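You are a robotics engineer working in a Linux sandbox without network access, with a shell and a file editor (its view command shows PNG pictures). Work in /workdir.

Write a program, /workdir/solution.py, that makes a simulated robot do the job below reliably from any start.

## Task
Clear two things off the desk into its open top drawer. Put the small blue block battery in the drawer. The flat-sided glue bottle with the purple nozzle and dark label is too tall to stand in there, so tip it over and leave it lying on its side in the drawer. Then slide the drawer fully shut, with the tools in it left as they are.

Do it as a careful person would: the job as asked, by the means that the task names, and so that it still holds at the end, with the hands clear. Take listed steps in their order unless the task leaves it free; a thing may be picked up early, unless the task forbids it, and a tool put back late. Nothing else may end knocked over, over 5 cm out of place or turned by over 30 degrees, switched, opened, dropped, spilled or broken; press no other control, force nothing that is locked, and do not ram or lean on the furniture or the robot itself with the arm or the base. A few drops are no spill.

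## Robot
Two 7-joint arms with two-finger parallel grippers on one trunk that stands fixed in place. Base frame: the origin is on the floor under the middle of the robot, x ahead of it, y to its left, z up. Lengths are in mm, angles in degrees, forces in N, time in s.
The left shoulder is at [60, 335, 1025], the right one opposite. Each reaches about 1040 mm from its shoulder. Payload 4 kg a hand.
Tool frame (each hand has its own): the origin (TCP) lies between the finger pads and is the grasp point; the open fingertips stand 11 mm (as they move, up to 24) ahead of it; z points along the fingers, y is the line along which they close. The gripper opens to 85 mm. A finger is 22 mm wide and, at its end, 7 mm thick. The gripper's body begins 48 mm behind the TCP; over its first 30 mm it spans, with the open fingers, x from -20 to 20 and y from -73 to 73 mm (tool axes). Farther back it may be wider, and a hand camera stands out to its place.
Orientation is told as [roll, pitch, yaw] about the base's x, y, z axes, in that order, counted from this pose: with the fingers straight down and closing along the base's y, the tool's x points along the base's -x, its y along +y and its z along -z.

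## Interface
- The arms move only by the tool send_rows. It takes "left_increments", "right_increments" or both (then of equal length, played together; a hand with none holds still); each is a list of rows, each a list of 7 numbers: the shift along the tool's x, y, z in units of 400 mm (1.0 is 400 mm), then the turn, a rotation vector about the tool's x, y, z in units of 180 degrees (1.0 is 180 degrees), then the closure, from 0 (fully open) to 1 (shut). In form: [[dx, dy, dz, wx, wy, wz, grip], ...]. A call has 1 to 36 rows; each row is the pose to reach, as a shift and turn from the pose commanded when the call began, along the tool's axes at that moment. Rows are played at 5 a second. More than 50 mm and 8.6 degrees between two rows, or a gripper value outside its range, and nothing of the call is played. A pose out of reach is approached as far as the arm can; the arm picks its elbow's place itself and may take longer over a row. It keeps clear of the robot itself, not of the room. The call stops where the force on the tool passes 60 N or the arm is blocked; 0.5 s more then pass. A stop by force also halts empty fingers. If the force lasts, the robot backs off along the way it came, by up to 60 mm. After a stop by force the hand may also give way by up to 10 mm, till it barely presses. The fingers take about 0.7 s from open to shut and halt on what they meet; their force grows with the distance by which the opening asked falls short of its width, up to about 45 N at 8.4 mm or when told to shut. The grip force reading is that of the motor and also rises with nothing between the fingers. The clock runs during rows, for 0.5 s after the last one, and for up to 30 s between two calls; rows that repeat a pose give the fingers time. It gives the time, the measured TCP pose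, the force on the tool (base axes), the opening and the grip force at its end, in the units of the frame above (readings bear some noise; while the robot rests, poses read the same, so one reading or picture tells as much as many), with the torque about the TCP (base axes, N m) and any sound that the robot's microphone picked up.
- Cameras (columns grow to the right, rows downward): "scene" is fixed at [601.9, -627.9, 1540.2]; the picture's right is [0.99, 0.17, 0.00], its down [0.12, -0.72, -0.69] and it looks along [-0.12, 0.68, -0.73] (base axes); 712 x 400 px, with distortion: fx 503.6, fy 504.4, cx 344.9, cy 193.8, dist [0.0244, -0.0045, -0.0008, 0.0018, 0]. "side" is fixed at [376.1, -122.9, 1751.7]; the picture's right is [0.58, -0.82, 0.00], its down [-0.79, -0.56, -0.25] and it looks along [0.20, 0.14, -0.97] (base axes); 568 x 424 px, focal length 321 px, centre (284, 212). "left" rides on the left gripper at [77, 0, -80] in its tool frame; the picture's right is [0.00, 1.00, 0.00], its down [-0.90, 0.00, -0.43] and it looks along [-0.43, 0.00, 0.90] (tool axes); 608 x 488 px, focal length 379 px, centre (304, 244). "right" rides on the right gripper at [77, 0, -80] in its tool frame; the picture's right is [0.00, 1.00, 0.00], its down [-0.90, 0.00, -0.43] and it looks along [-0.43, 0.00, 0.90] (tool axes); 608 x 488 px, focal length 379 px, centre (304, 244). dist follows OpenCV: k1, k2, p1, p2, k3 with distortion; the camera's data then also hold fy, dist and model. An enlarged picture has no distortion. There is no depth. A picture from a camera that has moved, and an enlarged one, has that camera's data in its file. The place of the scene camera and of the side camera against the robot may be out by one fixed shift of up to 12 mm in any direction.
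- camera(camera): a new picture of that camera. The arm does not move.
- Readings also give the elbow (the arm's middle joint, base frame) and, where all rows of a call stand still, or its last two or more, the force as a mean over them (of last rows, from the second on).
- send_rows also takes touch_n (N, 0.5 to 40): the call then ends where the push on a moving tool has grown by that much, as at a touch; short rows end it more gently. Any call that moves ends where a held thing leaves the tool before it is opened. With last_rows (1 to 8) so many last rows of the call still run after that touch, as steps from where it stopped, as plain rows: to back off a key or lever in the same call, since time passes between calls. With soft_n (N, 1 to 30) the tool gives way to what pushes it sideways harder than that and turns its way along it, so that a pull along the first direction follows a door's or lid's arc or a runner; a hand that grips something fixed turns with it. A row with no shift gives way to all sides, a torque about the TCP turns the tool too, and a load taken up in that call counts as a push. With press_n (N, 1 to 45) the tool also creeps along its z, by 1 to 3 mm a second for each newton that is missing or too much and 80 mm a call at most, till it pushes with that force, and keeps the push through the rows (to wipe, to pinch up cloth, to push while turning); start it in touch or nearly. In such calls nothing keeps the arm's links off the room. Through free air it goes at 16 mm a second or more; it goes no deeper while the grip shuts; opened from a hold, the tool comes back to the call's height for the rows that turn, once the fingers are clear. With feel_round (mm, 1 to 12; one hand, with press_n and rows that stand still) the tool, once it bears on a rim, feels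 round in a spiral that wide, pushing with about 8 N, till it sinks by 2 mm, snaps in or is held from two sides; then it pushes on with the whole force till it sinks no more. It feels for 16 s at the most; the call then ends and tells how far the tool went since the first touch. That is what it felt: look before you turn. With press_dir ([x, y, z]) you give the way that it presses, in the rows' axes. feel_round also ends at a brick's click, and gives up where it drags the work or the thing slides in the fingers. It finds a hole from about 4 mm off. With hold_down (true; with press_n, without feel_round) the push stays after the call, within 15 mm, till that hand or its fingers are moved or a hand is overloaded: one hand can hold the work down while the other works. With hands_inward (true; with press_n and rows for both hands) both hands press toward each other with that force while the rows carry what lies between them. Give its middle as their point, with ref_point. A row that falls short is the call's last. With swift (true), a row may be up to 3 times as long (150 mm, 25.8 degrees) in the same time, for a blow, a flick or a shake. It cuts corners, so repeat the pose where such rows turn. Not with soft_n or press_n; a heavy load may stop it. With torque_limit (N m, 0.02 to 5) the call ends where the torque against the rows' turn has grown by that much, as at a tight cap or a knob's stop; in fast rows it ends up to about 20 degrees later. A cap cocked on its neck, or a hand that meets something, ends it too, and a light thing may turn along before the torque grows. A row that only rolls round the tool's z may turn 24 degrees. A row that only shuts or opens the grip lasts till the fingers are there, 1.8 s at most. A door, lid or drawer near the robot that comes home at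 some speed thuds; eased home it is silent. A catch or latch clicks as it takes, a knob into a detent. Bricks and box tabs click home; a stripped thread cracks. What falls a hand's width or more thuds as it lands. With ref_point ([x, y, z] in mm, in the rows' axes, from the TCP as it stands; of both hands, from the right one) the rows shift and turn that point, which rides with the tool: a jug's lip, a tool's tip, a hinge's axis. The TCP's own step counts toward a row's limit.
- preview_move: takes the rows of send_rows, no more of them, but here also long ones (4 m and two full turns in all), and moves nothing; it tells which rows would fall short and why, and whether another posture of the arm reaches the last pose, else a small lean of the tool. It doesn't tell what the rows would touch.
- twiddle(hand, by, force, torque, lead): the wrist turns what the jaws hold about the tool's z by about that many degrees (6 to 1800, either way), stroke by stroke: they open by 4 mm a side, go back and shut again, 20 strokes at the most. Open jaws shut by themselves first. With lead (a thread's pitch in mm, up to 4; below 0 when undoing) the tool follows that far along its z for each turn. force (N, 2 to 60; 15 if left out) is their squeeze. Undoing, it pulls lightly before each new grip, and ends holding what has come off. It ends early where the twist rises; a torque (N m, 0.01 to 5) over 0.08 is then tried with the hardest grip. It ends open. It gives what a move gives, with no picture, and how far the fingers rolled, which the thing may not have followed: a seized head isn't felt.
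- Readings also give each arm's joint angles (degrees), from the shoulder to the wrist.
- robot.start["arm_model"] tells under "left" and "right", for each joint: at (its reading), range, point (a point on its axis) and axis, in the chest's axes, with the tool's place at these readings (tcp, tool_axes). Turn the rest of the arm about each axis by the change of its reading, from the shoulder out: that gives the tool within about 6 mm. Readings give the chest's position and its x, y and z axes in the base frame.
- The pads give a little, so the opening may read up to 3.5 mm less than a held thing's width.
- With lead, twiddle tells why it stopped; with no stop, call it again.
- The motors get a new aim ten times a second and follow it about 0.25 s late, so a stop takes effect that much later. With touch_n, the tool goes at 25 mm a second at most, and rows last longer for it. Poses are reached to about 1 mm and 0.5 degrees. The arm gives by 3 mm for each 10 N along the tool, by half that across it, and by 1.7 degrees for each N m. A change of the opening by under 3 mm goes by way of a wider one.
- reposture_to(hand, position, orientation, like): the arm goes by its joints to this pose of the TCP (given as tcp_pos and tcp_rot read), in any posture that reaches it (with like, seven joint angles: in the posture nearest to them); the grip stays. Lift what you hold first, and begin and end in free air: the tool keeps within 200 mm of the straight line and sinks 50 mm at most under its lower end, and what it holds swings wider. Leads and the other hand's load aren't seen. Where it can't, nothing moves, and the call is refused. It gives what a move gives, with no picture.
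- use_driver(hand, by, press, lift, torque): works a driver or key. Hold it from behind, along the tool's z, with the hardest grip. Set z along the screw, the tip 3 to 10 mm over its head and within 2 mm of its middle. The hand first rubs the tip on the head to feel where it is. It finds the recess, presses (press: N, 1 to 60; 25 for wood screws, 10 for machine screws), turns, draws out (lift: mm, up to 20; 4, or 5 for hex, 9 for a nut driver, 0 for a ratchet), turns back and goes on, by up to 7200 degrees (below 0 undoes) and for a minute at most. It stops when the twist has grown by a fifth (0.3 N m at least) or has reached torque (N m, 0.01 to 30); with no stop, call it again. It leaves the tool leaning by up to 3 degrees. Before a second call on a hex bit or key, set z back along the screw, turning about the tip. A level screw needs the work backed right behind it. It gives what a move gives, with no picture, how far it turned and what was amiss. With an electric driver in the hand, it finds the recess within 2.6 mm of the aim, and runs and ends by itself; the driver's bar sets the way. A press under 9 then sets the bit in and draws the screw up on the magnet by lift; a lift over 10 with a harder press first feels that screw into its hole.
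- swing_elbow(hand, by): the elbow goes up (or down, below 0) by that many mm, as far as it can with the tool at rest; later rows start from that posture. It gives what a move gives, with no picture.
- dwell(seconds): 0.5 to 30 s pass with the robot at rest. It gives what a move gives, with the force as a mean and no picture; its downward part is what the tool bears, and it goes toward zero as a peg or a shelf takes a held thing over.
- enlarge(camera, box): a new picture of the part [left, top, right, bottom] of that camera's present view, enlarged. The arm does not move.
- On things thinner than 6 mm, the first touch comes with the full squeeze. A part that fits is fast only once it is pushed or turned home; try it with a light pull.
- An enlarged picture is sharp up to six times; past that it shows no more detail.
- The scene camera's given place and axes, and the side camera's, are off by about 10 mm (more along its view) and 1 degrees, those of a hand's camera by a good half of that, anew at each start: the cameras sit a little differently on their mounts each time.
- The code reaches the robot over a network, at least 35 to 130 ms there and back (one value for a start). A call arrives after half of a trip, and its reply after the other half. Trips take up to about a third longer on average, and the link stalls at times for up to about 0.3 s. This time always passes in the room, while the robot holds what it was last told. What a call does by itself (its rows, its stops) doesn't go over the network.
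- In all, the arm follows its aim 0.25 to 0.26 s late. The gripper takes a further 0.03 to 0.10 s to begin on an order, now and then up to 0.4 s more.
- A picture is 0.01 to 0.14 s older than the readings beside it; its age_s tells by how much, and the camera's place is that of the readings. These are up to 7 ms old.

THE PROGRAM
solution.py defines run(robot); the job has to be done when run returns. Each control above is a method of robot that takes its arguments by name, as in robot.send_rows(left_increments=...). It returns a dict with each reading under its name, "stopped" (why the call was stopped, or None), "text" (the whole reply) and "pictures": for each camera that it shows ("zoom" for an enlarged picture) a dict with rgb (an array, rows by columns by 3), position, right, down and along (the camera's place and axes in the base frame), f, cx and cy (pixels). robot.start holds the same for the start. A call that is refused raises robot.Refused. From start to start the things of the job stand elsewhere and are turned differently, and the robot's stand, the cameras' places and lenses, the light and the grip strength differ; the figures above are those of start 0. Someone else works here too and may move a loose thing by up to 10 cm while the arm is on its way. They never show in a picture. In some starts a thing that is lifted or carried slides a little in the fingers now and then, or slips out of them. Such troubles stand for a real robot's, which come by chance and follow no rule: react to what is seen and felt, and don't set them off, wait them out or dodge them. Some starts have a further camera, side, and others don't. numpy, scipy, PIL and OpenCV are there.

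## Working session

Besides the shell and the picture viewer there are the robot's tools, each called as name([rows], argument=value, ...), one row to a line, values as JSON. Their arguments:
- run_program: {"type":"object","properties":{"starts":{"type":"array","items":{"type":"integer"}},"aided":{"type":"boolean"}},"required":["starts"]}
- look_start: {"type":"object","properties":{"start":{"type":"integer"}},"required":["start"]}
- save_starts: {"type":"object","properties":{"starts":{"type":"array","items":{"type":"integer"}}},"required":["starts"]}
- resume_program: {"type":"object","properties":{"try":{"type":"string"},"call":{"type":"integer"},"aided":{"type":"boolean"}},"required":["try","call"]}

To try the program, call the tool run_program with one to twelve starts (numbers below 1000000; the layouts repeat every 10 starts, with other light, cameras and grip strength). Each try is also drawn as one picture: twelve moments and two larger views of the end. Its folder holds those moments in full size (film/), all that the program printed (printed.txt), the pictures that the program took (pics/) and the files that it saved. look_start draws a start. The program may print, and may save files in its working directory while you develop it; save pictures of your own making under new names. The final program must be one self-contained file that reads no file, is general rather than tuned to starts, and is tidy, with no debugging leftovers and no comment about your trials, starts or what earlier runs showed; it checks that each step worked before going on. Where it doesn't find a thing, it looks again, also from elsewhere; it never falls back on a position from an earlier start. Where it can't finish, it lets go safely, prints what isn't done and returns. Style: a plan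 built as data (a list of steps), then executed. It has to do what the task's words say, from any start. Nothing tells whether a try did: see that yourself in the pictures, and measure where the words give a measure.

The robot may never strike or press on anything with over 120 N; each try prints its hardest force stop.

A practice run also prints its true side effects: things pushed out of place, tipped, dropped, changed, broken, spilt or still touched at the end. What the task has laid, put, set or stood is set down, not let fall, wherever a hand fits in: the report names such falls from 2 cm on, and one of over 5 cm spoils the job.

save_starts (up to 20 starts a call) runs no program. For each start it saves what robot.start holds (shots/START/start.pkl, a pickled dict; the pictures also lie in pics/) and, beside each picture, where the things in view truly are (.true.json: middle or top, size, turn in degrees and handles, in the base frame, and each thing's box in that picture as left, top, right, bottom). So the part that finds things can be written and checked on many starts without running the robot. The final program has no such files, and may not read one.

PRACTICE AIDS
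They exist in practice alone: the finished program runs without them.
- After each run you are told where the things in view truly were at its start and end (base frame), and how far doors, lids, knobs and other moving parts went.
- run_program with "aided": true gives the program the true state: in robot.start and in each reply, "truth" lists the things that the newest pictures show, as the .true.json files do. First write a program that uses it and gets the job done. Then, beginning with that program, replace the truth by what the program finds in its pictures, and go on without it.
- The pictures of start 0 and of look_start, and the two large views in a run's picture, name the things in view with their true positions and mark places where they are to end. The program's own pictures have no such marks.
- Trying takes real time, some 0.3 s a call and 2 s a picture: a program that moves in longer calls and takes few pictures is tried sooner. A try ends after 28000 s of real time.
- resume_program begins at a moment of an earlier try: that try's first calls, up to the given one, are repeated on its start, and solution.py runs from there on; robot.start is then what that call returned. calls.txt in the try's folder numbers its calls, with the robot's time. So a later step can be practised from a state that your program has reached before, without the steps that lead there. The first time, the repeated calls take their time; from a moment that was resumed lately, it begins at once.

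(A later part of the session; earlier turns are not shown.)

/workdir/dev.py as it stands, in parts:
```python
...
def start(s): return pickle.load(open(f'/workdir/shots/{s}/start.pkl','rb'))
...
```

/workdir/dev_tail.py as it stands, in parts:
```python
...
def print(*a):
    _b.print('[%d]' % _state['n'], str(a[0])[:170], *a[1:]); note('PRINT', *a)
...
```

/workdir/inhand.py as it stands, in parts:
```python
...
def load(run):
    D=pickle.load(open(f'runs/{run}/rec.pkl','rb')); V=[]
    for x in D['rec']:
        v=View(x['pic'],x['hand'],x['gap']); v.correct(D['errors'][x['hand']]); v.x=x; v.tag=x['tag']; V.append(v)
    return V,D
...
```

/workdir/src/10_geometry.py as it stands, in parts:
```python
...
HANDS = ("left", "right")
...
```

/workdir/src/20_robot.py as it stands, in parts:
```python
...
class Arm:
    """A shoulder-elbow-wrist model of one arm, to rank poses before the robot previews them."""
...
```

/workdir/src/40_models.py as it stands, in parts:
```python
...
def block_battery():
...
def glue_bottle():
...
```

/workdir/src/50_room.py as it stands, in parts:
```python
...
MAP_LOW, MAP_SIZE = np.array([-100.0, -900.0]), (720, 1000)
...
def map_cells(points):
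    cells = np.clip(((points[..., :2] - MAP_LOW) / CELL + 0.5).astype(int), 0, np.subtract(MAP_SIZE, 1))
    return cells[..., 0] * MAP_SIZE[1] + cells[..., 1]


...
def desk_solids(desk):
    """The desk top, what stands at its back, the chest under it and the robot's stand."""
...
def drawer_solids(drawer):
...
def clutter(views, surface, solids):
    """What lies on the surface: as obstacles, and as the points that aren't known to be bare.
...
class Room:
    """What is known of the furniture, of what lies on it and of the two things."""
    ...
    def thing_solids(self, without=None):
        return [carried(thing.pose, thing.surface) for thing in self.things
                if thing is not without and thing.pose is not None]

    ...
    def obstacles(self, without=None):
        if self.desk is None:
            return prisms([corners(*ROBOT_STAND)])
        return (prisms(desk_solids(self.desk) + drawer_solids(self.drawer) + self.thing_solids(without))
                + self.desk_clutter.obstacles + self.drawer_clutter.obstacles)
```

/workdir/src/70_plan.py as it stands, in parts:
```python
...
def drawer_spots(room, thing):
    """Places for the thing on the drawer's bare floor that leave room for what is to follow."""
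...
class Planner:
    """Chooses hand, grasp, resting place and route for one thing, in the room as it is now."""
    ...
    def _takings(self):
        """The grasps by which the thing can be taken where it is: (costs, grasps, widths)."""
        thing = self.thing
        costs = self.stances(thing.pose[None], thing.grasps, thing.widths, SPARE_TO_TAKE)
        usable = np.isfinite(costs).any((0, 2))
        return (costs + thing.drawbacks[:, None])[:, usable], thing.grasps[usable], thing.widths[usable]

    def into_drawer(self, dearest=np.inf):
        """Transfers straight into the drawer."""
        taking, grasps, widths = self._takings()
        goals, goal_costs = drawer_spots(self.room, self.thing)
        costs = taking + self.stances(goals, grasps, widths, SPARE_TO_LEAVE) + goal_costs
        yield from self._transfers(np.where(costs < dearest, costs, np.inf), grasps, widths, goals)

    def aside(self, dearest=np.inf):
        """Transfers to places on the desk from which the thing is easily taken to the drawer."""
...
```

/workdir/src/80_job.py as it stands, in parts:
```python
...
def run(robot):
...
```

run_program(starts=[11,12,13,14,15,16,17,18,19,20])

```text
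start 11: the program ran to its end; ended at 462 s after 186 calls; force stops 0; side effects: none; picture: runs/009_start11/film.png
truly, at the start (base frame, mm): block battery middle [864.0, 205.0, 774.0], turned -78.0 degrees; top desk drawer floor top [640.0, -120.0, 594.0], turned -90.0 degrees; glue bottle middle [784.0, 188.0, 837.0], turned 144.0 degrees; top desk drawer middle [643.0, -120.0, 621.0], slid to 300.0 (shut 0.0, open 380.0)
truly, at the end (base frame, mm): block battery middle [907.0, -254.0, 618.0], turned 180.0 degrees; glue bottle middle [969.0, -46.0, 615.0], turned 12.0 degrees; top desk drawer middle [943.0, -120.0, 621.0], slid to -0.0 (shut 0.0, open 380.0)
truly, parts that move: top desk drawer slides from 0 (shut) to 380 (open) mm: 300 at the start, -0 to 369.8 on the way, -0 at the end; tester slider slides from 0 (shut) to 14 (open) mm: -0 at the start, -0 to -0 on the way, -0 at the end; sprung jaw slides from 0 (shut) to 3 (open) mm: -0 at the start, -0 to -0 on the way, -0 at the end
[71] put the battery in the drawer: the battery seemed to have been moved
[186] Done.

start 12: the program ran to its end; ended at 421 s after 169 calls; force stops 0; side effects: none; picture: runs/009_start12/film.png
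truly, at the start (base frame, mm): block battery middle [896.0, 196.0, 774.0], turned -12.0 degrees; top desk drawer floor top [640.0, -120.0, 594.0], turned -90.0 degrees; glue bottle middle [875.0, 284.0, 837.0], turned 23.0 degrees; top desk drawer middle [643.0, -120.0, 621.0], slid to 300.0 (shut 0.0, open 380.0)
truly, at the end (base frame, mm): block battery middle [837.0, -162.0, 618.0], turned -120.0 degrees; glue bottle middle [962.0, -33.0, 615.0], turned 48.0 degrees; top desk drawer middle [943.0, -120.0, 621.0], slid to -0.0 (shut 0.0, open 380.0)
truly, parts that move: top desk drawer slides from 0 (shut) to 380 (open) mm: 300 at the start, -0 to 370.3 on the way, -0 at the end; tester slider slides from 0 (shut) to 14 (open) mm: -0 at the start, -0 to -0 on the way, -0 at the end; sprung jaw slides from 0 (shut) to 3 (open) mm: -0 at the start, -0 to -0 on the way, -0 at the end; connector lever seven turns from 0 (shut) to 16 (open) degrees: -0 at the start, -0 to -0 on the way, -0 at the end; connector lever five turns from 0 (shut) to 16 (open) degrees: -0 at the start, -0 to -0 on the way, -0 at the end; connector lever eight turns from 0 (shut) to 16 (open) degrees: -0 at the start, -0 to -0 on the way, -0 at the end; middle desk drawer slides from 0 (shut) to 380 (open) mm: 0 at the start, 0 to 0 on the way, 0 at the end
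[169] Done.

start 13: the program ran to its end; ended at 456 s after 181 calls; force stops 0; side effects: none; picture: runs/009_start13/film.png
truly, at the start (base frame, mm): block battery middle [904.0, 222.0, 774.0], turned -88.0 degrees; top desk drawer floor top [640.0, -120.0, 594.0], turned -90.0 degrees; glue bottle middle [776.0, 130.0, 837.0], turned 137.0 degrees; top desk drawer middle [643.0, -120.0, 621.0], slid to 300.0 (shut 0.0, open 380.0)
truly, at the end (base frame, mm): block battery middle [454.0, -153.0, 618.0], turned 150.0 degrees; top desk drawer floor top [569.0, -120.0, 594.0], turned -90.0 degrees; glue bottle middle [800.0, -20.0, 771.0], turned 33.0 degrees; top desk drawer middle [573.0, -120.0, 621.0], slid to 370.6 (shut 0.0, open 380.0)
truly, parts that move: top desk drawer slides from 0 (shut) to 380 (open) mm: 300 at the start, 300 to 370.6 on the way, 370.6 at the end; tester slider slides from 0 (shut) to 14 (open) mm: -0 at the start, -0 to -0 on the way, -0 at the end; sprung jaw slides from 0 (shut) to 3 (open) mm: -0 at the start, -0 to -0 on the way, -0 at the end; middle desk drawer slides from 0 (shut) to 380 (open) mm: 0 at the start, 0 to 0 on the way, 0 at the end
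[135] carrying the glue bottle: the right hand was stopped on its way: stopped in row 19 (right hand): the held thing left the tool; the commanded pose is now the measured one
[146] lay the glue bottle in the drawer: no hand can take the glue bottle where it is
[152] lay the glue bottle in the drawer: no hand can take the glue bottle where it is
[158] lay the glue bottle in the drawer: no hand can take the glue bottle where it is
[164] lay the glue bottle in the drawer: no hand can take the glue bottle where it is
[170] lay the glue bottle in the drawer: no hand can take the glue bottle where it is
[176] lay the glue bottle in the drawer: no hand can take the glue bottle where it is
[181] Not done: lay the glue bottle in the drawer; slide the drawer shut

start 14: the program ran to its end; ended at 383 s after 159 calls; force stops 0; side effects: none; picture: runs/009_start14/film.png
truly, at the start (base frame, mm): block battery middle [908.0, 327.0, 774.0], turned -161.0 degrees; top desk drawer floor top [640.0, -120.0, 594.0], turned -90.0 degrees; glue bottle middle [741.0, 415.0, 837.0], turned 134.0 degrees; top desk drawer middle [643.0, -120.0, 621.0], slid to 300.0 (shut 0.0, open 380.0); tape measure middle [505.0, -230.0, 627.0], turned -82.0 degrees
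truly, at the end (base frame, mm): block battery middle [834.0, -156.0, 618.0], turned 60.0 degrees; glue bottle middle [957.0, -20.0, 615.0], turned -126.0 degrees; top desk drawer middle [943.0, -120.0, 621.0], slid to -0.0 (shut 0.0, open 380.0)
truly, parts that move: top desk drawer slides from 0 (shut) to 380 (open) mm: 300 at the start, -0 to 369.4 on the way, -0 at the end; tester slider slides from 0 (shut) to 14 (open) mm: -0 at the start, -0 to -0 on the way, -0 at the end; sprung jaw slides from 0 (shut) to 3 (open) mm: -0 at the start, -0 to -0 on the way, -0 at the end; connector lever seven turns from 0 (shut) to 16 (open) degrees: -0 at the start, -0 to -0 on the way, -0 at the end; connector lever five turns from 0 (shut) to 16 (open) degrees: -0 at the start, -0 to -0 on the way, -0 at the end; middle desk drawer slides from 0 (shut) to 380 (open) mm: 0 at the start, 0 to 0 on the way, 0 at the end
[156] Done.

start 15: the program ran to its end; ended at 397 s after 170 calls; force stops 0; side effects: none; picture: runs/009_start15/film.png
truly, at the start (base frame, mm): block battery middle [778.0, 143.0, 774.0], turned -95.0 degrees; top desk drawer floor top [590.0, -120.0, 594.0], turned -90.0 degrees; glue bottle middle [813.0, 291.0, 837.0], turned -3.0 degrees; top desk drawer middle [593.0, -120.0, 621.0], slid to 300.0 (shut 0.0, open 380.0)
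truly, at the end (base frame, mm): block battery middle [788.0, -161.0, 618.0], turned 120.0 degrees; glue bottle middle [919.0, -43.0, 615.0], turned -174.0 degrees; top desk drawer middle [893.0, -120.0, 621.0], slid to -0.0 (shut 0.0, open 380.0)
truly, parts that move: top desk drawer slides from 0 (shut) to 380 (open) mm: 300 at the start, -0 to 368.2 on the way, -0 at the end; tester slider slides from 0 (shut) to 14 (open) mm: -0 at the start, -0 to -0 on the way, -0 at the end; sprung jaw slides from 0 (shut) to 3 (open) mm: -0 at the start, -0 to -0 on the way, -0 at the end; connector lever seven turns from 0 (shut) to 16 (open) degrees: -0 at the start, -0 to -0 on the way, -0 at the end; connector lever five turns from 0 (shut) to 16 (open) degrees: -0 at the start, -0 to -0 on the way, -0 at the end; connector lever eight turns from 0 (shut) to 16 (open) degrees: -0 at the start, -0 to -0 on the way, -0 at the end; middle desk drawer slides from 0 (shut) to 380 (open) mm: 0 at the start, 0 to 0 on the way, 0 at the end
[170] Done.

start 16: the program ran to its end; ended at 396 s after 160 calls; force stops 0; side effects: none; picture: runs/009_start16/film.png
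truly, at the start (base frame, mm): block battery middle [635.0, 246.0, 774.0], turned -37.0 degrees; top desk drawer floor top [750.0, -57.0, 594.0], turned -45.0 degrees; glue bottle middle [730.0, 146.0, 837.0], turned -139.0 degrees; top desk drawer middle [752.0, -54.0, 621.0], slid to 300.0 (shut 0.0, open 380.0); battery tester middle [779.0, 430.0, 764.0], turned -42.0 degrees; tester slider middle [809.0, 416.0, 773.0], slid to -0.0 (shut 0.0, open 14.0)
truly, at the end (base frame, mm): block battery middle [848.0, 209.0, 603.0], turned 45.0 degrees; glue bottle middle [951.0, 242.0, 615.0], turned -99.0 degrees; top desk drawer middle [964.0, 158.0, 621.0], slid to -0.0 (shut 0.0, open 380.0); red holder lead middle [559.0, 680.0, 751.0]
truly, parts that move: top desk drawer slides from 0 (shut) to 380 (open) mm: 300 at the start, -0 to 369.8 on the way, -0 at the end; tester slider slides from 0 (shut) to 14 (open) mm: -0 at the start, -0 to -0 on the way, -0 at the end; sprung jaw slides from 0 (shut) to 3 (open) mm: -0 at the start, -0 to -0 on the way, -0 at the end; middle desk drawer slides from 0 (shut) to 380 (open) mm: 0 at the start, 0 to 0 on the way, 0 at the end
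[80] carrying the battery: the left hand was stopped on its way: stopped in row 9 (left hand): the held thing left the tool; the commanded pose is now the measured one
[160] Done.

start 17: the program ran to its end; ended at 435 s after 186 calls; force stops 0; side effects: none; picture: runs/009_start17/film.png
truly, at the start (base frame, mm): block battery middle [482.0, 769.0, 774.0], turned 174.0 degrees; top desk drawer floor top [573.0, 332.0, 594.0], turned -45.0 degrees; glue bottle middle [519.0, 522.0, 837.0], turned 69.0 degrees; top desk drawer middle [575.0, 335.0, 621.0], slid to 300.0 (shut 0.0, open 380.0)
truly, at the end (base frame, mm): block battery middle [755.0, 441.0, 618.0], turned -104.0 degrees; glue bottle middle [774.0, 618.0, 615.0], turned 15.0 degrees; top desk drawer middle [787.0, 547.0, 621.0], slid to -0.0 (shut 0.0, open 380.0)
truly, parts that move: top desk drawer slides from 0 (shut) to 380 (open) mm: 300 at the start, -0 to 370.6 on the way, -0 at the end; tester slider slides from 0 (shut) to 14 (open) mm: -0 at the start, -0 to -0 on the way, -0 at the end; sprung jaw slides from 0 (shut) to 3 (open) mm: -0 at the start, -0 to -0 on the way, -0 at the end; connector lever seven turns from 0 (shut) to 16 (open) degrees: -0 at the start, -0 to -0 on the way, -0 at the end; connector lever five turns from 0 (shut) to 16 (open) degrees: -0 at the start, -0 to -0 on the way, -0 at the end; connector lever eight turns from 0 (shut) to 16 (open) degrees: -0 at the start, -0 to -0 on the way, -0 at the end; connector lever six turns from 0 (shut) to 16 (open) degrees: -0 at the start, -0 to -0 on the way, -0 at the end; middle desk drawer slides from 0 (shut) to 380 (open) mm: 0 at the start, 0 to 0 on the way, 0 at the end
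[72] carrying the battery: the battery doesn't come to rest where it should
[81] carrying the battery: the battery doesn't come to rest where it should
[91] carrying the battery: the battery doesn't come to rest where it should
[186] Done.

start 18: the program ran to its end; ended at 388 s after 155 calls; force stops 0; side effects: none; picture: runs/009_start18/film.png
truly, at the start (base frame, mm): block battery middle [718.0, 140.0, 774.0], turned 158.0 degrees; top desk drawer floor top [640.0, -70.0, 594.0], turned -90.0 degrees; glue bottle middle [799.0, 200.0, 837.0], turned -22.0 degrees; top desk drawer middle [643.0, -70.0, 621.0], slid to 300.0 (shut 0.0, open 380.0); insulating tape middle [510.0, 50.0, 603.0], turned -90.0 degrees; tape measure middle [505.0, -180.0, 627.0], turned -82.0 degrees; microfibre cloth middle [842.0, -132.0, 753.0]; insulating tape middle [515.0, -25.0, 603.0], turned -50.0 degrees; pliers middle [597.0, -82.0, 602.0], turned -86.0 degrees
truly, at the end (base frame, mm): block battery middle [846.0, -121.0, 618.0], turned 30.0 degrees; glue bottle middle [967.0, 3.0, 615.0], turned -168.0 degrees; top desk drawer middle [943.0, -70.0, 621.0], slid to -0.0 (shut 0.0, open 380.0)
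truly, parts that move: top desk drawer slides from 0 (shut) to 380 (open) mm: 300 at the start, -0 to 370.6 on the way, -0 at the end; tester slider slides from 0 (shut) to 14 (open) mm: -0 at the start, -0 to -0 on the way, -0 at the end; sprung jaw slides from 0 (shut) to 3 (open) mm: -0 at the start, -0 to -0 on the way, -0 at the end
[155] Done.

start 19: the program ran to its end; ended at 191 s after 88 calls; force stops 0; side effects: none; picture: runs/009_start19/film.png
truly, at the start (base frame, mm): block battery middle [659.0, -56.0, 774.0], turned -173.0 degrees; top desk drawer floor top [590.0, -170.0, 594.0], turned -90.0 degrees; glue bottle middle [848.0, 195.0, 837.0], turned -64.0 degrees; top desk drawer middle [593.0, -170.0, 621.0], slid to 300.0 (shut 0.0, open 380.0); microfibre cloth middle [792.0, -232.0, 753.0]; tape measure middle [455.0, -280.0, 627.0], turned -82.0 degrees; marker pen middle [650.0, -245.0, 603.0], turned -100.0 degrees; pliers middle [547.0, -182.0, 602.0], turned -86.0 degrees; insulating tape middle [465.0, -125.0, 603.0], turned -50.0 degrees; pencil middle [710.0, -160.0, 598.0], turned -85.0 degrees
truly, at the end (base frame, mm): block battery middle [659.0, -56.0, 774.0], turned -173.0 degrees; top desk drawer floor top [590.0, -170.0, 594.0], turned -90.0 degrees; glue bottle middle [848.0, 195.0, 837.0], turned -64.0 degrees; top desk drawer middle [593.0, -170.0, 621.0], slid to 300.0 (shut 0.0, open 380.0)
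truly, parts that move: top desk drawer slides from 0 (shut) to 380 (open) mm: 300 at the start, 300 to 300 on the way, 300 at the end; tester slider slides from 0 (shut) to 14 (open) mm: -0 at the start, -0 to -0 on the way, -0 at the end
[29] find the drawer and the two things: the pictures don't show the drawer well enough
[57] find the drawer and the two things: the pictures don't show the drawer well enough
[86] find the drawer and the two things: the pictures don't show the drawer well enough
[88] Not done: find the drawer and the two things; draw the drawer out and map its floor; put the battery in the drawer; lay the glue bottle in the drawer; slide the drawer shut

start 20: the program ran to its end; ended at 498 s after 199 calls; force stops 0; side effects: none; picture: runs/009_start20/film.png
truly, at the start (base frame, mm): block battery middle [701.0, 167.0, 774.0], turned -126.0 degrees; top desk drawer floor top [640.0, -170.0, 594.0], turned -90.0 degrees; glue bottle middle [861.0, 250.0, 837.0], turned 162.0 degrees; top desk drawer middle [643.0, -170.0, 621.0], slid to 300.0 (shut 0.0, open 380.0); tape measure middle [505.0, -280.0, 627.0], turned -82.0 degrees; insulating tape middle [515.0, -125.0, 603.0], turned -50.0 degrees; pliers middle [597.0, -182.0, 602.0], turned -86.0 degrees; insulating tape middle [510.0, -50.0, 603.0], turned -90.0 degrees; microfibre cloth middle [842.0, -232.0, 753.0]; marker pen middle [700.0, -245.0, 603.0], turned -100.0 degrees
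truly, at the end (base frame, mm): block battery middle [888.0, -53.0, 618.0], turned -90.0 degrees; glue bottle middle [974.0, -103.0, 615.0], turned 12.0 degrees; top desk drawer middle [943.0, -170.0, 621.0], slid to -0.0 (shut 0.0, open 380.0)
truly, parts that move: top desk drawer slides from 0 (shut) to 380 (open) mm: 300 at the start, -0 to 368.7 on the way, -0 at the end; tester slider slides from 0 (shut) to 14 (open) mm: -0 at the start, -0 to -0 on the way, -0 at the end; connector lever seven turns from 0 (shut) to 16 (open) degrees: -0 at the start, -0 to -0 on the way, -0 at the end; connector lever five turns from 0 (shut) to 16 (open) degrees: -0 at the start, -0 to -0 on the way, -0 at the end; connector lever eight turns from 0 (shut) to 16 (open) degrees: -0 at the start, -0 to -0 on the way, -0 at the end; sprung jaw slides from 0 (shut) to 3 (open) mm: -0 at the start, -0 to -0 on the way, -0 at the end; middle desk drawer slides from 0 (shut) to 380 (open) mm: 0 at the start, 0 to 0 on the way, 0 at the end
[182] slide the drawer shut: the right hand was stopped on its way: it fell short
[199] Done.
```

```bash
cd /workdir; for s in 19 13; do echo == $s; cat runs/009_start$s/log.txt | cut -c1-220; done
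```

```text
== 19
[0] desk True [ 632.5 -173.9  750. ] [ 383.9 -171.   750. ] q 0.41
[29] doubts [2.7 3.1]
[29] desk False [ 381.5 -171.4  749. ] [ 277.1 -174.5  749. ] q 0.23
[29] PRINT find the drawer and the two things: the pictures don't show the drawer well enough
[29] desk True [ 381.6 -171.3  750. ] [ 277.3 -174.5  750. ] q 0.22
[57] doubts [1.4 1.4]
[57] desk False [ 640.6 -168.4  749.8] [ 270.6 -169.5  749.8] q 0.19
[57] PRINT find the drawer and the two things: the pictures don't show the drawer well enough
[57] desk True [ 639.9 -169.1  750. ] [ 270.7 -168.9  750. ] q 0.19
[71]   reposture right True
[86] doubts [0.9 1.1]
[86] desk False [ 642.4 -167.   749.4] [ 277.1 -171.   749.4] q 0.19
[86] PRINT find the drawer and the two things: the pictures don't show the drawer well enough
[88] PRINT Not done: find the drawer and the two things; draw the drawer out and map its floor; put the battery in the drawer; lay the glue bottle in the drawer; slide the drawer shut
[88] cpu 154 t 191.3
== 13
[0] desk True [ 758.6 -109.7  750. ] [ 427.9 -129.2  750. ] q 0.24
[3]   reposture left True
[29] doubts [4.6 6. ]
[29] desk False [ 690.3 -119.2  750.6] [ 429.1 -119.5  750.6] q 0.65
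[29] locate battery 8 0.49 [904.1 222.5 773.1] [ 0.  0. 10.] False
[29] locate glue bottle 8 0.61 [776.2 130.3 810.6] [ 0.  0. 10.] False
[40] slid drawer False 371.2
[48]   reposture right True
[57] widened 371.6 best bottle room 21.6
[63]   confirm battery seen 1.00 sight True fit 0.62 colour 1 [0.8 3.5]
[63]   confirm glue bottle seen 0.25 sight True fit 0.39 colour None [1.9 9.5]
[65]   confirm battery seen 1.00 sight True fit 0.67 colour 1 [0.2 3.3]
[65]   confirm glue bottle seen 0.01 sight True fit 0.09 colour None [6.6 0.2]
[67]   confirm battery seen 1.00 sight True fit 0.87 colour 1 [0.2 3. ]
[67]   confirm glue bottle seen 0.00 sight True fit 0.00 colour None [4.2 3.1]
[69] took battery ('left w26 grasp [ 0. -6. 10.] [ 0.   0.5 -0.9] cam 0.5 goal [ 75. 450.  22.] [0. 0. 1.] lift 53', 26.3, 34.1)
[70]   slid False [0. 0. 0. 0. 0. 0.] gap 26.3
[71]   slid False [0. 0. 0. 0. 0. 0.] gap 26.3
[72] lowered [-0.  -0.4  0.9]
[75] delivered battery fell False [764.8 330.7 773.1] [-0. -0. 10.]
[83] locate battery 2 0.70 [764.8 331.2 773.1] [ 0.  0. 10.] [  0.5 179.3]
[87]   confirm battery seen 1.00 sight True fit 0.74 colour 1 [0.7 0.1]
[87]   confirm glue bottle seen 0.83 sight True fit 0.68 colour 1 [0.9 1. ]
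[89]   confirm battery seen 1.00 sight True fit 0.70 colour 1 [0.5 0.6]
[89]   confirm glue bottle seen 0.13 sight True fit 0.49 colour None [0.9 0.3]
[91]   confirm battery seen 1.00 sight True fit 0.88 colour 1 [0.1 0.4]
[91]   confirm glue bottle seen 0.00 sight True fit 0.00 colour None [4.2 3.1]
[93] took battery ('left w26 grasp [ 0.  6. 10.] [-0.  -0.5 -0.9] cam 0.5 goal [-236.  -32. -133.] [0. 0. 1.] lift 233', 26.6, 34.1)
[94]   slid False [0. 0. 0. 0. 0. 0.] gap 26.6
[95]   slid False [0. 0. 0. 0. 0. 0.] gap 26.6
[97]   slid False [0. 0. 0. 0. 0. 0.] gap 26.6
[103] lowered [-0.2 -1.1 11.4]
[106] delivered battery fell False [ 454.7 -152.5  617.1] [ 0. -0. 10.]
[114] locate battery 2 0.50 [ 453.9 -152.2  617.1] [ 0.  0. 10.] [  0.9 179.5]
[119]   reposture right True
[123]   confirm glue bottle seen 1.00 sight True fit 0.63 colour 1 [1.6 1. ]
[125]   confirm glue bottle seen 0.85 sight True fit 0.72 colour None [2.5 0.5]
[127]   confirm glue bottle seen 0.84 sight True fit 0.72 colour None [2.3 0.5]
[129] took glue bottle ('right w66 grasp [  0.   4. -11.] [-0.  -1.  -0.1] cam 1.0 goal [ -96.   94. -135.] [ 0.1 -1.   0. ] lift 69', 65.5, 33.8)
[131]   slid True [  0.    0.6 -14.1   0.5  -0.4   0. ] gap 65.5
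[132] reroute True right w66 grasp [0. 3. 3.] [-0.  -1.  -0.1] cam 1.0 goal [ -92.   98. -135.] [-0. -1.  0.] lift 83 10
[134]   slid False [-0.  -0.1 -0.4  0.   0.1  0. ] gap 65.5
[135] PRINT carrying the glue bottle: the right hand was stopped on its way: stopped in row 19 (right hand): the held thing left the tool; the commanded pose is now the measured one
[139] delivered glue bottle fell True [729.2 -20.2 798.1] [ 4.8 -7.7  4.2]
[146] locate glue bottle 2 0.75 [784.1   2.6 771.6] [ 5.4 -8.4  0. ] [65.1 39.8]
[146] took glue bottle None
[146] PRINT lay the glue bottle in the drawer: no hand can take the glue bottle where it is
[152] locate glue bottle 2 0.77 [784.    2.8 771.6] [ 5.4 -8.4  0. ] [0.2 0.2]
[152] took glue bottle None
[152] PRINT lay the glue bottle in the drawer: no hand can take the glue bottle where it is
[158] locate glue bottle 2 0.78 [784.1   2.7 771.6] [ 5.4 -8.4  0. ] [0.1 0. ]
[158] took glue bottle None
[158] PRINT lay the glue bottle in the drawer: no hand can take the glue bottle where it is
[164] locate glue bottle 2 0.76 [784.1   3.1 771.6] [ 5.4 -8.4  0. ] [0.4 0. ]
[164] took glue bottle None
[164] PRINT lay the glue bottle in the drawer: no hand can take the glue bottle where it is
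[170] locate glue bottle 2 0.78 [783.9   2.9 771.6] [ 5.4 -8.4  0. ] [0.2 0. ]
[170] took glue bottle None
[170] PRINT lay the glue bottle in the drawer: no hand can take the glue bottle where it is
[176] locate glue bottle 2 0.77 [784.1   3.  771.6] [ 5.4 -8.4  0. ] [0.2 0.1]
[176] took glue bottle None
[176] PRINT lay the glue bottle in the drawer: no hand can take the glue bottle where it is
[179]   reposture right True
[181] PRINT Not done: lay the glue bottle in the drawer; slide the drawer shut
[181] cpu 228 t 456.0
```

View /workdir/runs/009_start19/film.png

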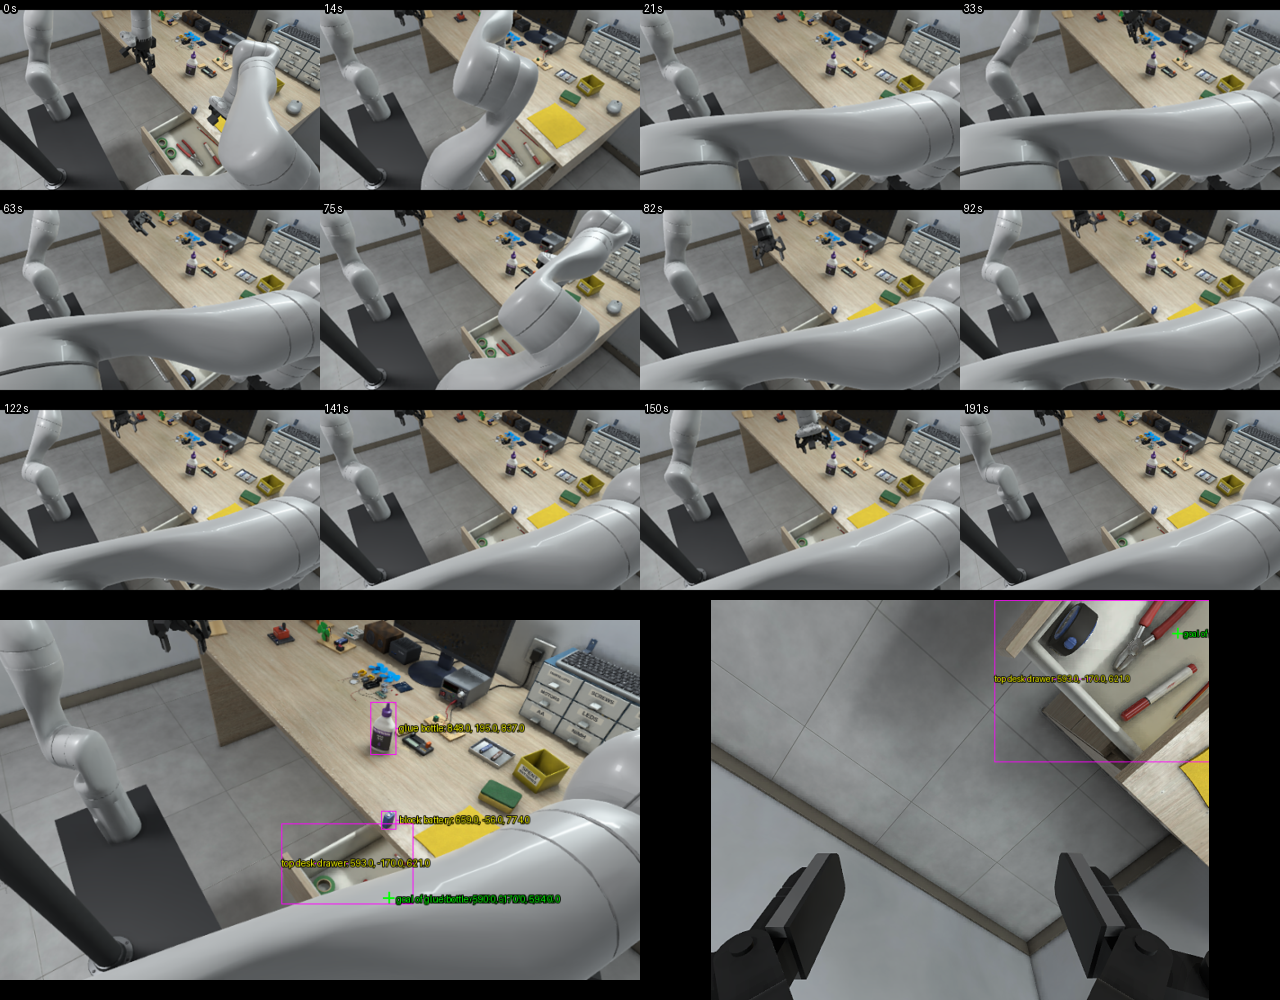

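View /workdir/runs/009_start13/film.png

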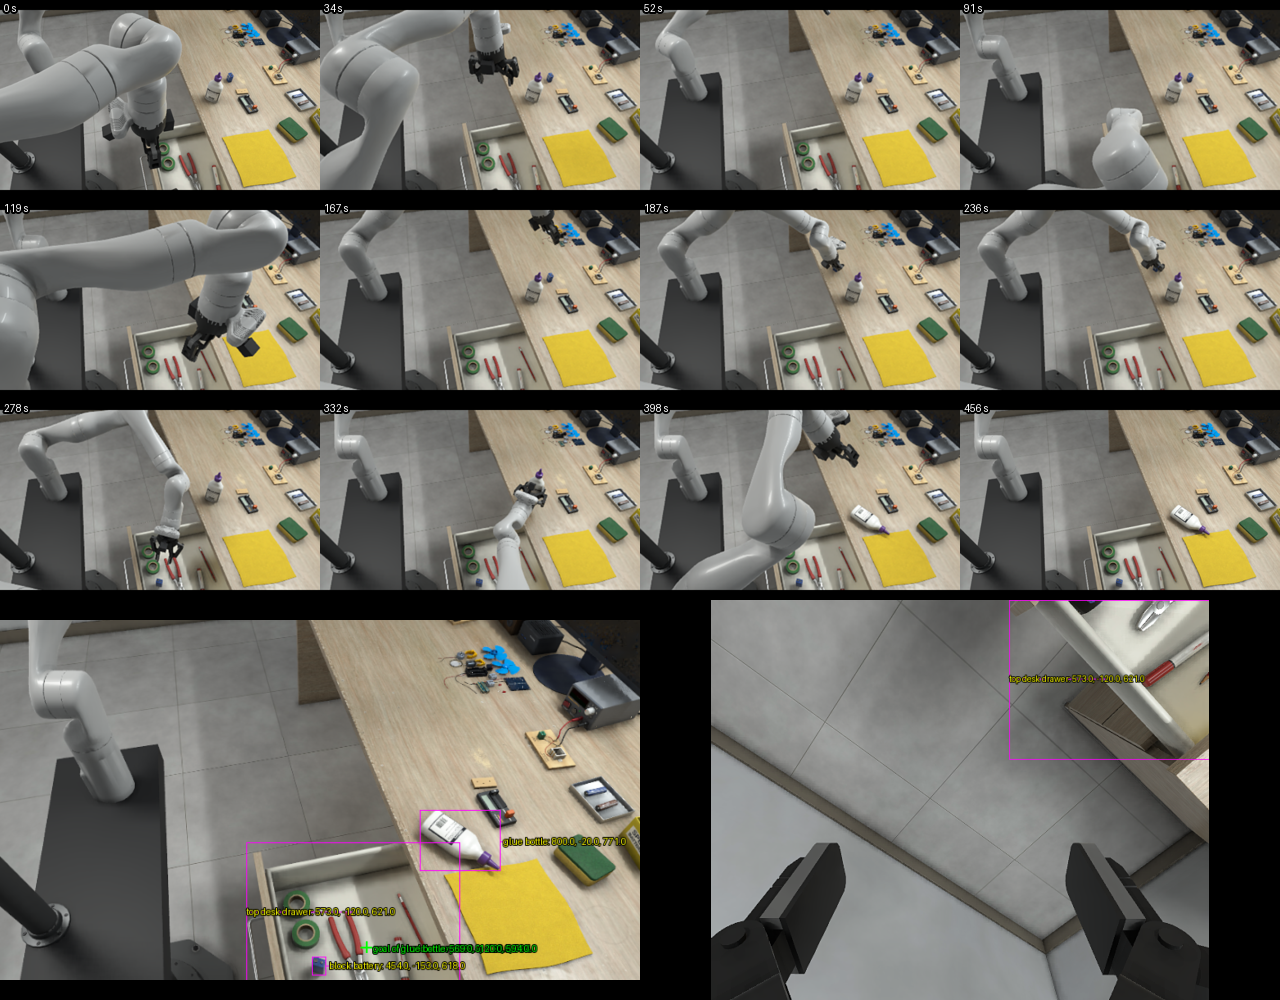

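```bash
cd /workdir && cat inhand.py sheet.py; for s in 17 11 20 16; do echo == $s; grep -v confirm runs/009_start$s/log.txt | cut -c1-200; done
```

```text
from t2 import *
def load(run):
    D=pickle.load(open(f'runs/{run}/rec.pkl','rb')); V=[]
    for x in D['rec']:
        v=View(x['pic'],x['hand'],x['gap']); v.correct(D['errors'][x['hand']]); v.x=x; v.tag=x['tag']; V.append(v)
    return V,D
TH={'battery':block_battery(),'glue bottle':glue_bottle()}
def draw(v,outline,P,im,col=(0,255,0)):
    eye=(inverse(P)@np.r_[v.eye,1])[:3]
    f,s=(np.sum(n*(eye-outline.middle),1)>0 for n in(outline.first,outline.second))
    for m in v.project(carried(P,outline.middle[f!=s])):
        if np.abs(m).max()<3000: cv2.circle(im,(int(round(m[0])),int(round(m[1]))),2,col,-1)
if __name__=='__main__':
    V,D=load(sys.argv[1]); ims=[]
    for v in V:
        if v.x['hold']:
            im=v.rgb[...,::-1].copy(); n,g=v.x['hold']; draw(v,TH[n].outline,v.x['tool']@inverse(g),im); im[~v.open]=im[~v.open]//2+60; ims.append(im)
    sheet(ims,'viz/s.png',3,400)
import sys,cv2,numpy as np
def sheet(ims,out,cols=3,h=None):
    ims=[cv2.imread(i) if isinstance(i,str) else i for i in ims]
    if h: ims=[cv2.resize(i,(int(i.shape[1]*h/i.shape[0]),h),interpolation=cv2.INTER_AREA if h<i.shape[0] else cv2.INTER_CUBIC) for i in ims]
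    H=max(i.shape[0] for i in ims); W=max(i.shape[1] for i in ims)
    ims=[np.pad(i,((0,H-i.shape[0]),(0,W-i.shape[1]),(0,0))) for i in ims]
    while len(ims)%cols: ims.append(np.zeros_like(ims[0]))
    cv2.imwrite(out,np.vstack([np.hstack(ims[i:i+cols]) for i in range(0,len(ims),cols)]))
if __name__=='__main__': sheet(sys.argv[4:],sys.argv[1],int(sys.argv[2]),int(sys.argv[3]))
== 17
[0] desk True [612. 371. 750.] [428.3 187.7 750. ] q 0.44
[3]   reposture left True
[30] doubts [3.4 5.4]
[30] desk False [607.1 368.2 752.6] [424.4 185.1 752.6] q 0.55
[30] locate battery 8 0.63 [480.9 768.  775.1] [ 0.  0. 10.] False
[30] locate glue bottle 8 0.59 [518.2 521.6 812.6] [ 0.  0. 10.] False
[39] slid drawer False 370.4
[53] widened 370.2 best bottle room 18.4
[63] took battery ('left w18 grasp [-0.  0. 11.] [ 0.  0. -1.] cam -0.0 goal [-214.  -52. -134.] [0. 0. 1.] lift 56', 17.5, 37.7)
[64]   slid False [0. 0. 0. 0. 0. 0.] gap 17.5
[65]   slid False [0. 0. 0. 0. 0. 0.] gap 17.5
[66]   slid False [0. 0. 0. 0. 0. 0.] gap 17.5
[72] PRINT carrying the battery: the battery doesn't come to rest where it should
[73]   slid False [0. 0. 0. 0. 0. 0.] gap 17.5
[74] reroute True left w18 grasp [ 0.  0. 11.] [ 0. -0. -1.] cam -0.0 goal [-214.  -52. -134.] [0. 0. 1.] lift -90 1
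[75]   slid False [0. 0. 0. 0. 0. 0.] gap 17.5
[81] PRINT carrying the battery: the battery doesn't come to rest where it should
[82]   slid False [0. 0. 0. 0. 0. 0.] gap 17.5
[83] reroute True left w18 grasp [ 0.  0. 11.] [ 0.  0. -1.] cam -0.0 goal [195. 371.  22.] [0. 0. 1.] lift 56 10
[84]   slid False [0. 0. 0. 0. 0. 0.] gap 17.5
[85]   slid False [0. 0. 0. 0. 0. 0.] gap 17.5
[91] PRINT carrying the battery: the battery doesn't come to rest where it should
[92]   slid False [0. 0. 0. 0. 0. 0.] gap 17.5
[96] delivered battery fell False [480.5 768.9 775.2] [ 0.  0. 10.]
[104] locate battery 2 0.68 [459.5 770.6 775.1] [ 0.  0. 10.] [21.   0.6]
[114] took battery ('left w18 grasp [-0.  0. 11.] [ 0.  0. -1.] cam -0.0 goal [-214.  -52. -134.] [0. 0. 1.] lift 56', 17.4, 37.1)
[115]   slid False [0. 0. 0. 0. 0. 0.] gap 17.4
[116]   slid False [0. 0. 0. 0. 0. 0.] gap 17.4
[117]   slid False [0. 0. 0. 0. 0. 0.] gap 17.4
[118] lowered [ 0.4 -0.6  0.1]
[121] delivered battery fell False [492.3 178.6 619.1] [ 0. -0. 10.]
[129] locate battery 2 0.53 [491.3 179.5 619.1] [ 0.  0. 10.] [1.3 2.4]
[139] took glue bottle ('left w66 grasp [ 0.  3. -0.] [-0.  -0.9 -0.5] cam -0.9 goal [ -82.   78. -135.] [-0.3 -1.   0. ] lift 82', 65.2, 37.5)
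[141]   slid True [ -0.1   1.6 -22.3  -0.1   0.3   0. ] gap 64.9
[142] reroute True left w66 grasp [-0.  2. 22.] [ 0.  -0.9 -0.5] cam -0.9 goal [ -62.   82. -135.] [-0.5 -0.9  0. ] lift 105 10
[144]   slid False [ 0.1 -0.3 -0.1 -0.2 -0.2 -0. ] gap 64.9
[146]   slid False [ 0.1  0.1  0.6 -0.4 -0.3 -0. ] gap 64.9
[148]   slid False [-0.1 -0.3  0.3 -0.1  0.2  0. ] gap 64.9
[149] lowered [ 0.7  0.9 -1.6]
[152] delivered glue bottle fell False [506.  383.  617.7] [ 2.6 -9.7 -0. ]
[160]   reposture left True
[163] locate glue bottle 2 0.55 [503.2 381.4 617.6] [ 2.6 -9.6  0. ] [3.2 0.2]
[172] slid drawer False 51.2
[183] slid drawer True -0.2
[186] PRINT Done.
[186] cpu 92 t 435.2
== 11
[0] desk True [ 409.4 -261.3  750. ] [ 293.4 -260.1  750. ] q 0.16
[8]   reposture right True
[31] doubts [3.5 4.3]
[31] desk False [ 690.6 -118.6  749.9] [ 430.3 -119.5  749.9] q 0.67
[31] locate battery 8 0.41 [878.2 212.3 762.9] [8.  5.9 0. ] False
[31] locate glue bottle 8 0.61 [783.3 188.7 809.9] [ 0.  0. 10.] False
[42] slid drawer False 370.5
[50]   reposture right True
[59] widened 369.3 best bottle room 20.4
[59] took battery None
[71] locate battery 2 0.52 [863.3 206.3 772.4] [ 0.  0. 10.] [ 18.7 104.4]
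[71] PRINT put the battery in the drawer: the battery seemed to have been moved
[71] took battery None
[83] took glue bottle ('right w66 grasp [ 0.  4. -1.] [-0.  -0.9 -0.4] cam 0.9 goal [100. 150.  60.] [0. 0. 1.] lift 79', 65.3, 31.6)
[85]   slid False [ 0.  -2.  -0.6 -1.1 -0.7  0. ] gap 65.3
[87]   slid False [-0.  -1.4 -1.1 -0.8 -0.2 -0. ] gap 65.3
[88] lowered [-1.3 -1.3  1.7]
[91] delivered glue bottle fell False [788.8  30.5 809.4] [-0.  0. 10.]
[99] locate glue bottle 2 0.56 [788.8  30.6 809.9] [ 0.  0. 10.] [0.5 0.2]
[111] took battery ('left w26 grasp [ 0.  6. 10.] [-0.  -0.5 -0.9] cam 0.5 goal [-153. -132. -134.] [0. 0. 1.] lift 52', 26.4, 31.5)
[112]   slid False [0. 0. 0. 0. 0. 0.] gap 26.4
[113]   slid False [0. 0. 0. 0. 0. 0.] gap 26.4
[114]   slid False [0. 0. 0. 0. 0. 0.] gap 26.4
[115] lowered [-0.2 -0.8  0.4]
[118] delivered battery fell False [ 537.4 -252.2  616.4] [ 0. -0. 10.]
[127] locate battery 2 0.52 [ 537.6 -253.3  616.4] [ 0.  0. 10.] [1.1 1.4]
[137] took glue bottle ('right w66 grasp [  0.   4. -11.] [-0.  -1.  -0.3] cam 1.0 goal [ -97.   98. -135.] [ 0.2 -1.   0. ] lift 68', 65.0, 32.0)
[139]   slid False [-0.  -0.2  1.1 -0.7 -0.2 -0. ] gap 65.0
[141]   slid False [ 0.1  1.   1.3 -0.7  0.4 -0. ] gap 65.0
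[143]   slid False [ 0.1  0.9  1.2 -0.3  0.4 -0. ] gap 65.0
[144] lowered [-0.5  2.1 -2.4]
[147] delivered glue bottle fell False [592.7 -18.8 614.9] [ 2.1 -9.8 -0. ]
[155] locate glue bottle 2 0.62 [593.6 -18.5 614.9] [ 2.2 -9.8  0. ] [0.9 0.4]
[160]   reposture left True
[169] slid drawer False 50.2
[173]   reposture left True
[183] slid drawer True 0.8
[186] PRINT Done.
[186] cpu 114 t 462.1
== 20
[0] desk True [ 765.3 -163.1  750. ] [ 431.1 -166.8  750. ] q 0.51
[12]   reposture right True
[19]   reposture right True
[34] doubts [4.  3.9]
[34] desk False [ 691.  -169.8  749.4] [ 431.5 -169.8  749.4] q 0.66
[34] locate battery 8 0.70 [701.6 167.3 771.9] [ 0.  0. 10.] False
[34] locate glue bottle 8 0.62 [861.6 249.7 809.4] [ 0.  0. 10.] False
[45] slid drawer False 369.6
[53]   reposture right True
[62] widened 368.3 best bottle room 20.8
[67]   reposture left True
[77] took battery ('left w18 grasp [-0.  0. 11.] [ 0.  0. -1.] cam -0.0 goal [-172.  118. -134.] [0. 0. 1.] lift 53', 17.6, 25.1)
[78]   slid False [0. 0. 0. 0. 0. 0.] gap 17.6
[79]   slid False [0. 0. 0. 0. 0. 0.] gap 17.6
[80]   slid False [0. 0. 0. 0. 0. 0.] gap 17.6
[81] lowered [ 1.1 -0.9  0.6]
[84] delivered battery fell False [519.2 -52.  616. ] [-0.  0. 10.]
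[92]   reposture left True
[95] locate battery 2 0.55 [519.5 -51.8 615.9] [ 0.  0. 10.] [  0.3 179.5]
[98]   reposture left True
[108] took glue bottle ('left w42 grasp [12. -0. 18.] [-1.   0.  -0.3] cam 1.0 goal [125. 300.  60.] [0. 0. 1.] lift 97', 41.4, 24.7)
[110]   slid False [-1.4  0.1  0.5  0.4  0.8 -0. ] gap 41.4
[112]   slid False [-2.3  0.3  0.2  0.9  1.3  0. ] gap 41.4
[113] lowered [ 0.3 -0.6  0. ]
[116] delivered glue bottle fell False [816.3 129.7 809. ] [-0. -0. 10.]
[124] locate glue bottle 2 0.51 [815.8 130.7 809.4] [ 0.  0. 10.] [1.2 1.2]
[129]   reposture right True
[139] took glue bottle ('right w66 grasp [  0.   4. -11.] [-0.  -1.  -0.1] cam 1.0 goal [ -92.   94. -135.] [ 0.2 -1.   0. ] lift 68', 65.1, 24.7)
[141]   slid False [-0.1 -0.1  0.7  0.9 -0.5 -0. ] gap 65.1
[143]   slid False [0.  1.1 1.6 1.1 0.  0. ] gap 65.1
[145]   slid False [-0.1  0.3  1.8  0.4 -0.4 -0. ] gap 65.1
[146] lowered [-0.5  0.4 -0.5]
[149] delivered glue bottle fell False [598.5 -75.4 614.5] [ 2.1 -9.8  0. ]
[157] locate glue bottle 2 0.49 [598.6 -76.9 614.4] [ 2.4 -9.7  0. ] [1.6 2. ]
[162]   reposture left True
[171] slid drawer False 50.3
[175]   reposture left True
[182] PRINT slide the drawer shut: the right hand was stopped on its way: it fell short
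[186]   reposture right True
[196] slid drawer True 1.0
[199] PRINT Done.
[199] cpu 86 t 497.9
== 16
[0] desk True [781.4 -25.  750. ] [ 600.4 -204.5  750. ] q 0.44
[12]   reposture right True
[32] doubts [3.2 6.2]
[32] desk False [785.4 -21.4 751.7] [ 602.  -205.1  751.7] q 0.64
[32] locate battery 8 0.59 [635.2 245.3 774.2] [ 0.  0. 10.] False
[32] locate glue bottle 8 0.63 [729.6 145.5 811.7] [ 0.  0. 10.] False
[37]   reposture right True
[46] slid drawer False 370.0
[60] widened 368.4 best bottle room 20.8
[63]   reposture right True
[68]   reposture left True
[78] took battery ('left w18 grasp [ 0. -0. 11.] [-0.  0. -1.] cam 0.0 goal [-162.  118. -134.] [0. 0. 1.] lift 235', 17.7, 27.5)
[79]   slid False [0. 0. 0. 0. 0. 0.] gap 17.7
[80] PRINT carrying the battery: the left hand was stopped on its way: stopped in row 9 (left hand): the held thing left the tool; the commanded pose is now the measured one
[84] delivered battery fell True [610.6 202.8 774.3] [ 0.1  0.  10. ]
[91] locate battery 2 0.66 [582.9 306.4 760.5] [ 6.6 -7.5  0. ] [108.2 114.9]
[101] took battery ('left w26 grasp [ 0. 19.  0.] [-0. -1.  0.] cam -1.0 goal [-162.  118. -147.] [ 0. -1.  0.] lift 229', 26.5, 26.6)
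[102]   slid False [0. 0. 0. 0. 0. 0.] gap 26.5
[103]   slid False [0. 0. 0. 0. 0. 0.] gap 26.5
[105]   slid False [0. 0. 0. 0. 0. 0.] gap 26.5
[106] lowered [-0.   0.4 -0.2]
[109] delivered battery fell False [587.1 -52.5 604.6] [ 7.1 -7.  -0. ]
[117] locate battery 2 0.51 [587.6 -55.  604.5] [ 7.1 -7.1  0. ] [2.6 0.5]
[127] took glue bottle ('left w66 grasp [ 0. -4.  8.] [0. 1. 0.] cam 1.0 goal [ -80.   90. -135.] [ 0.6 -0.8  0. ] lift 89', 64.6, 27.3)
[129]   slid False [-0.   0.4 -1.9  0.1  0.2 -0. ] gap 64.6
[131]   slid False [ 0.  -0.9 -2.8  0.  -0.  -0. ] gap 64.6
[133]   slid False [-0.  -0.5 -2.7 -0.2  0.3 -0. ] gap 64.6
[134] lowered [-0.2 -0.6 -1.3]
[137] delivered glue bottle fell False [665.  -15.5 616.8] [ 9.9 -1.5  0. ]
[145] locate glue bottle 2 0.66 [661.3 -14.5 616.7] [ 9.9 -1.5  0. ] [  3.9 179.9]
[157] slid drawer True 0.3
[160] PRINT Done.
[160] cpu 77 t 396.3
```

```bash
cd /workdir && cat > t15.py <<'EOF'
from inhand import *
def rebuild(run,upto=10**6):
    V,D=load(run); V=[v for v in V if v.x['n']<=upto]
    B,G=block_battery(),glue_bottle(); R=Room([B,G])
    surv=[v for v in V if v.x['desk'] is None]; later=[v for v in V if v.x['desk'] is not None]
    R.desk=later[0].x['desk']; B.pose,G.pose=later[0].x['poses']; R.drawer=later[0].x['drawer']
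    R.desk_clutter=clutter(surv,R.desk_top,R.thing_solids())
    R.drawer=V[-1].x['drawer']
    dv=later[:4]
    R.drawer_clutter=clutter(dv,R.drawer_floor,desk_solids(R.desk)[:1]+drawer_solids(R.drawer))
    B.pose,G.pose=V[-1].x['poses']
    return R,{h:Arm(h,start(int(run.split('start')[1])%10)) for h in HANDS},B,G,V
def showmap(R,out='viz/m.png',extra=()):
    im=np.full(MAP_SIZE+(3,),255,np.uint8)
    for d,b,t in sorted(R.obstacles(),key=lambda o:o[2]):
        if t>1000: continue
        im[d==0]=cv2.applyColorMap(np.uint8([[np.clip((t-580)/300*255,0,255)]]),cv2.COLORMAP_JET)[0,0]
    for pts in (R.desk_clutter.taken,R.drawer_clutter.taken):
        c=map_cells(pts); f=im.reshape(-1,3); f[c]=f[c]*0.6
    for pts in extra: im.reshape(-1,3)[map_cells(pts)]=0
    cv2.imwrite(out,cv2.resize(im[150:650,250:850][::-1,::-1],None,fx=1.6,fy=1.6,interpolation=cv2.INTER_NEAREST))
if __name__=='__main__':
    R,arms,B,G,V=rebuild('009_start13'); showmap(R)
    P=Planner(R,arms,G); c,g,w=P._takings(); print(len(g),np.sort(c.ravel())[:10])
    goals,gc=drawer_spots(R,G); print(len(goals),gc.min())
    for name,gen in(('in',P.into_drawer()),('aside',P.aside())):
        t0=time.time(); print(name,next(gen,None) is not None,time.time()-t0)
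EOF
python t15.py
```

```text
0 []
2814 4.6349516
in False 5.84413480758667
aside False 0.017490386962890625
```

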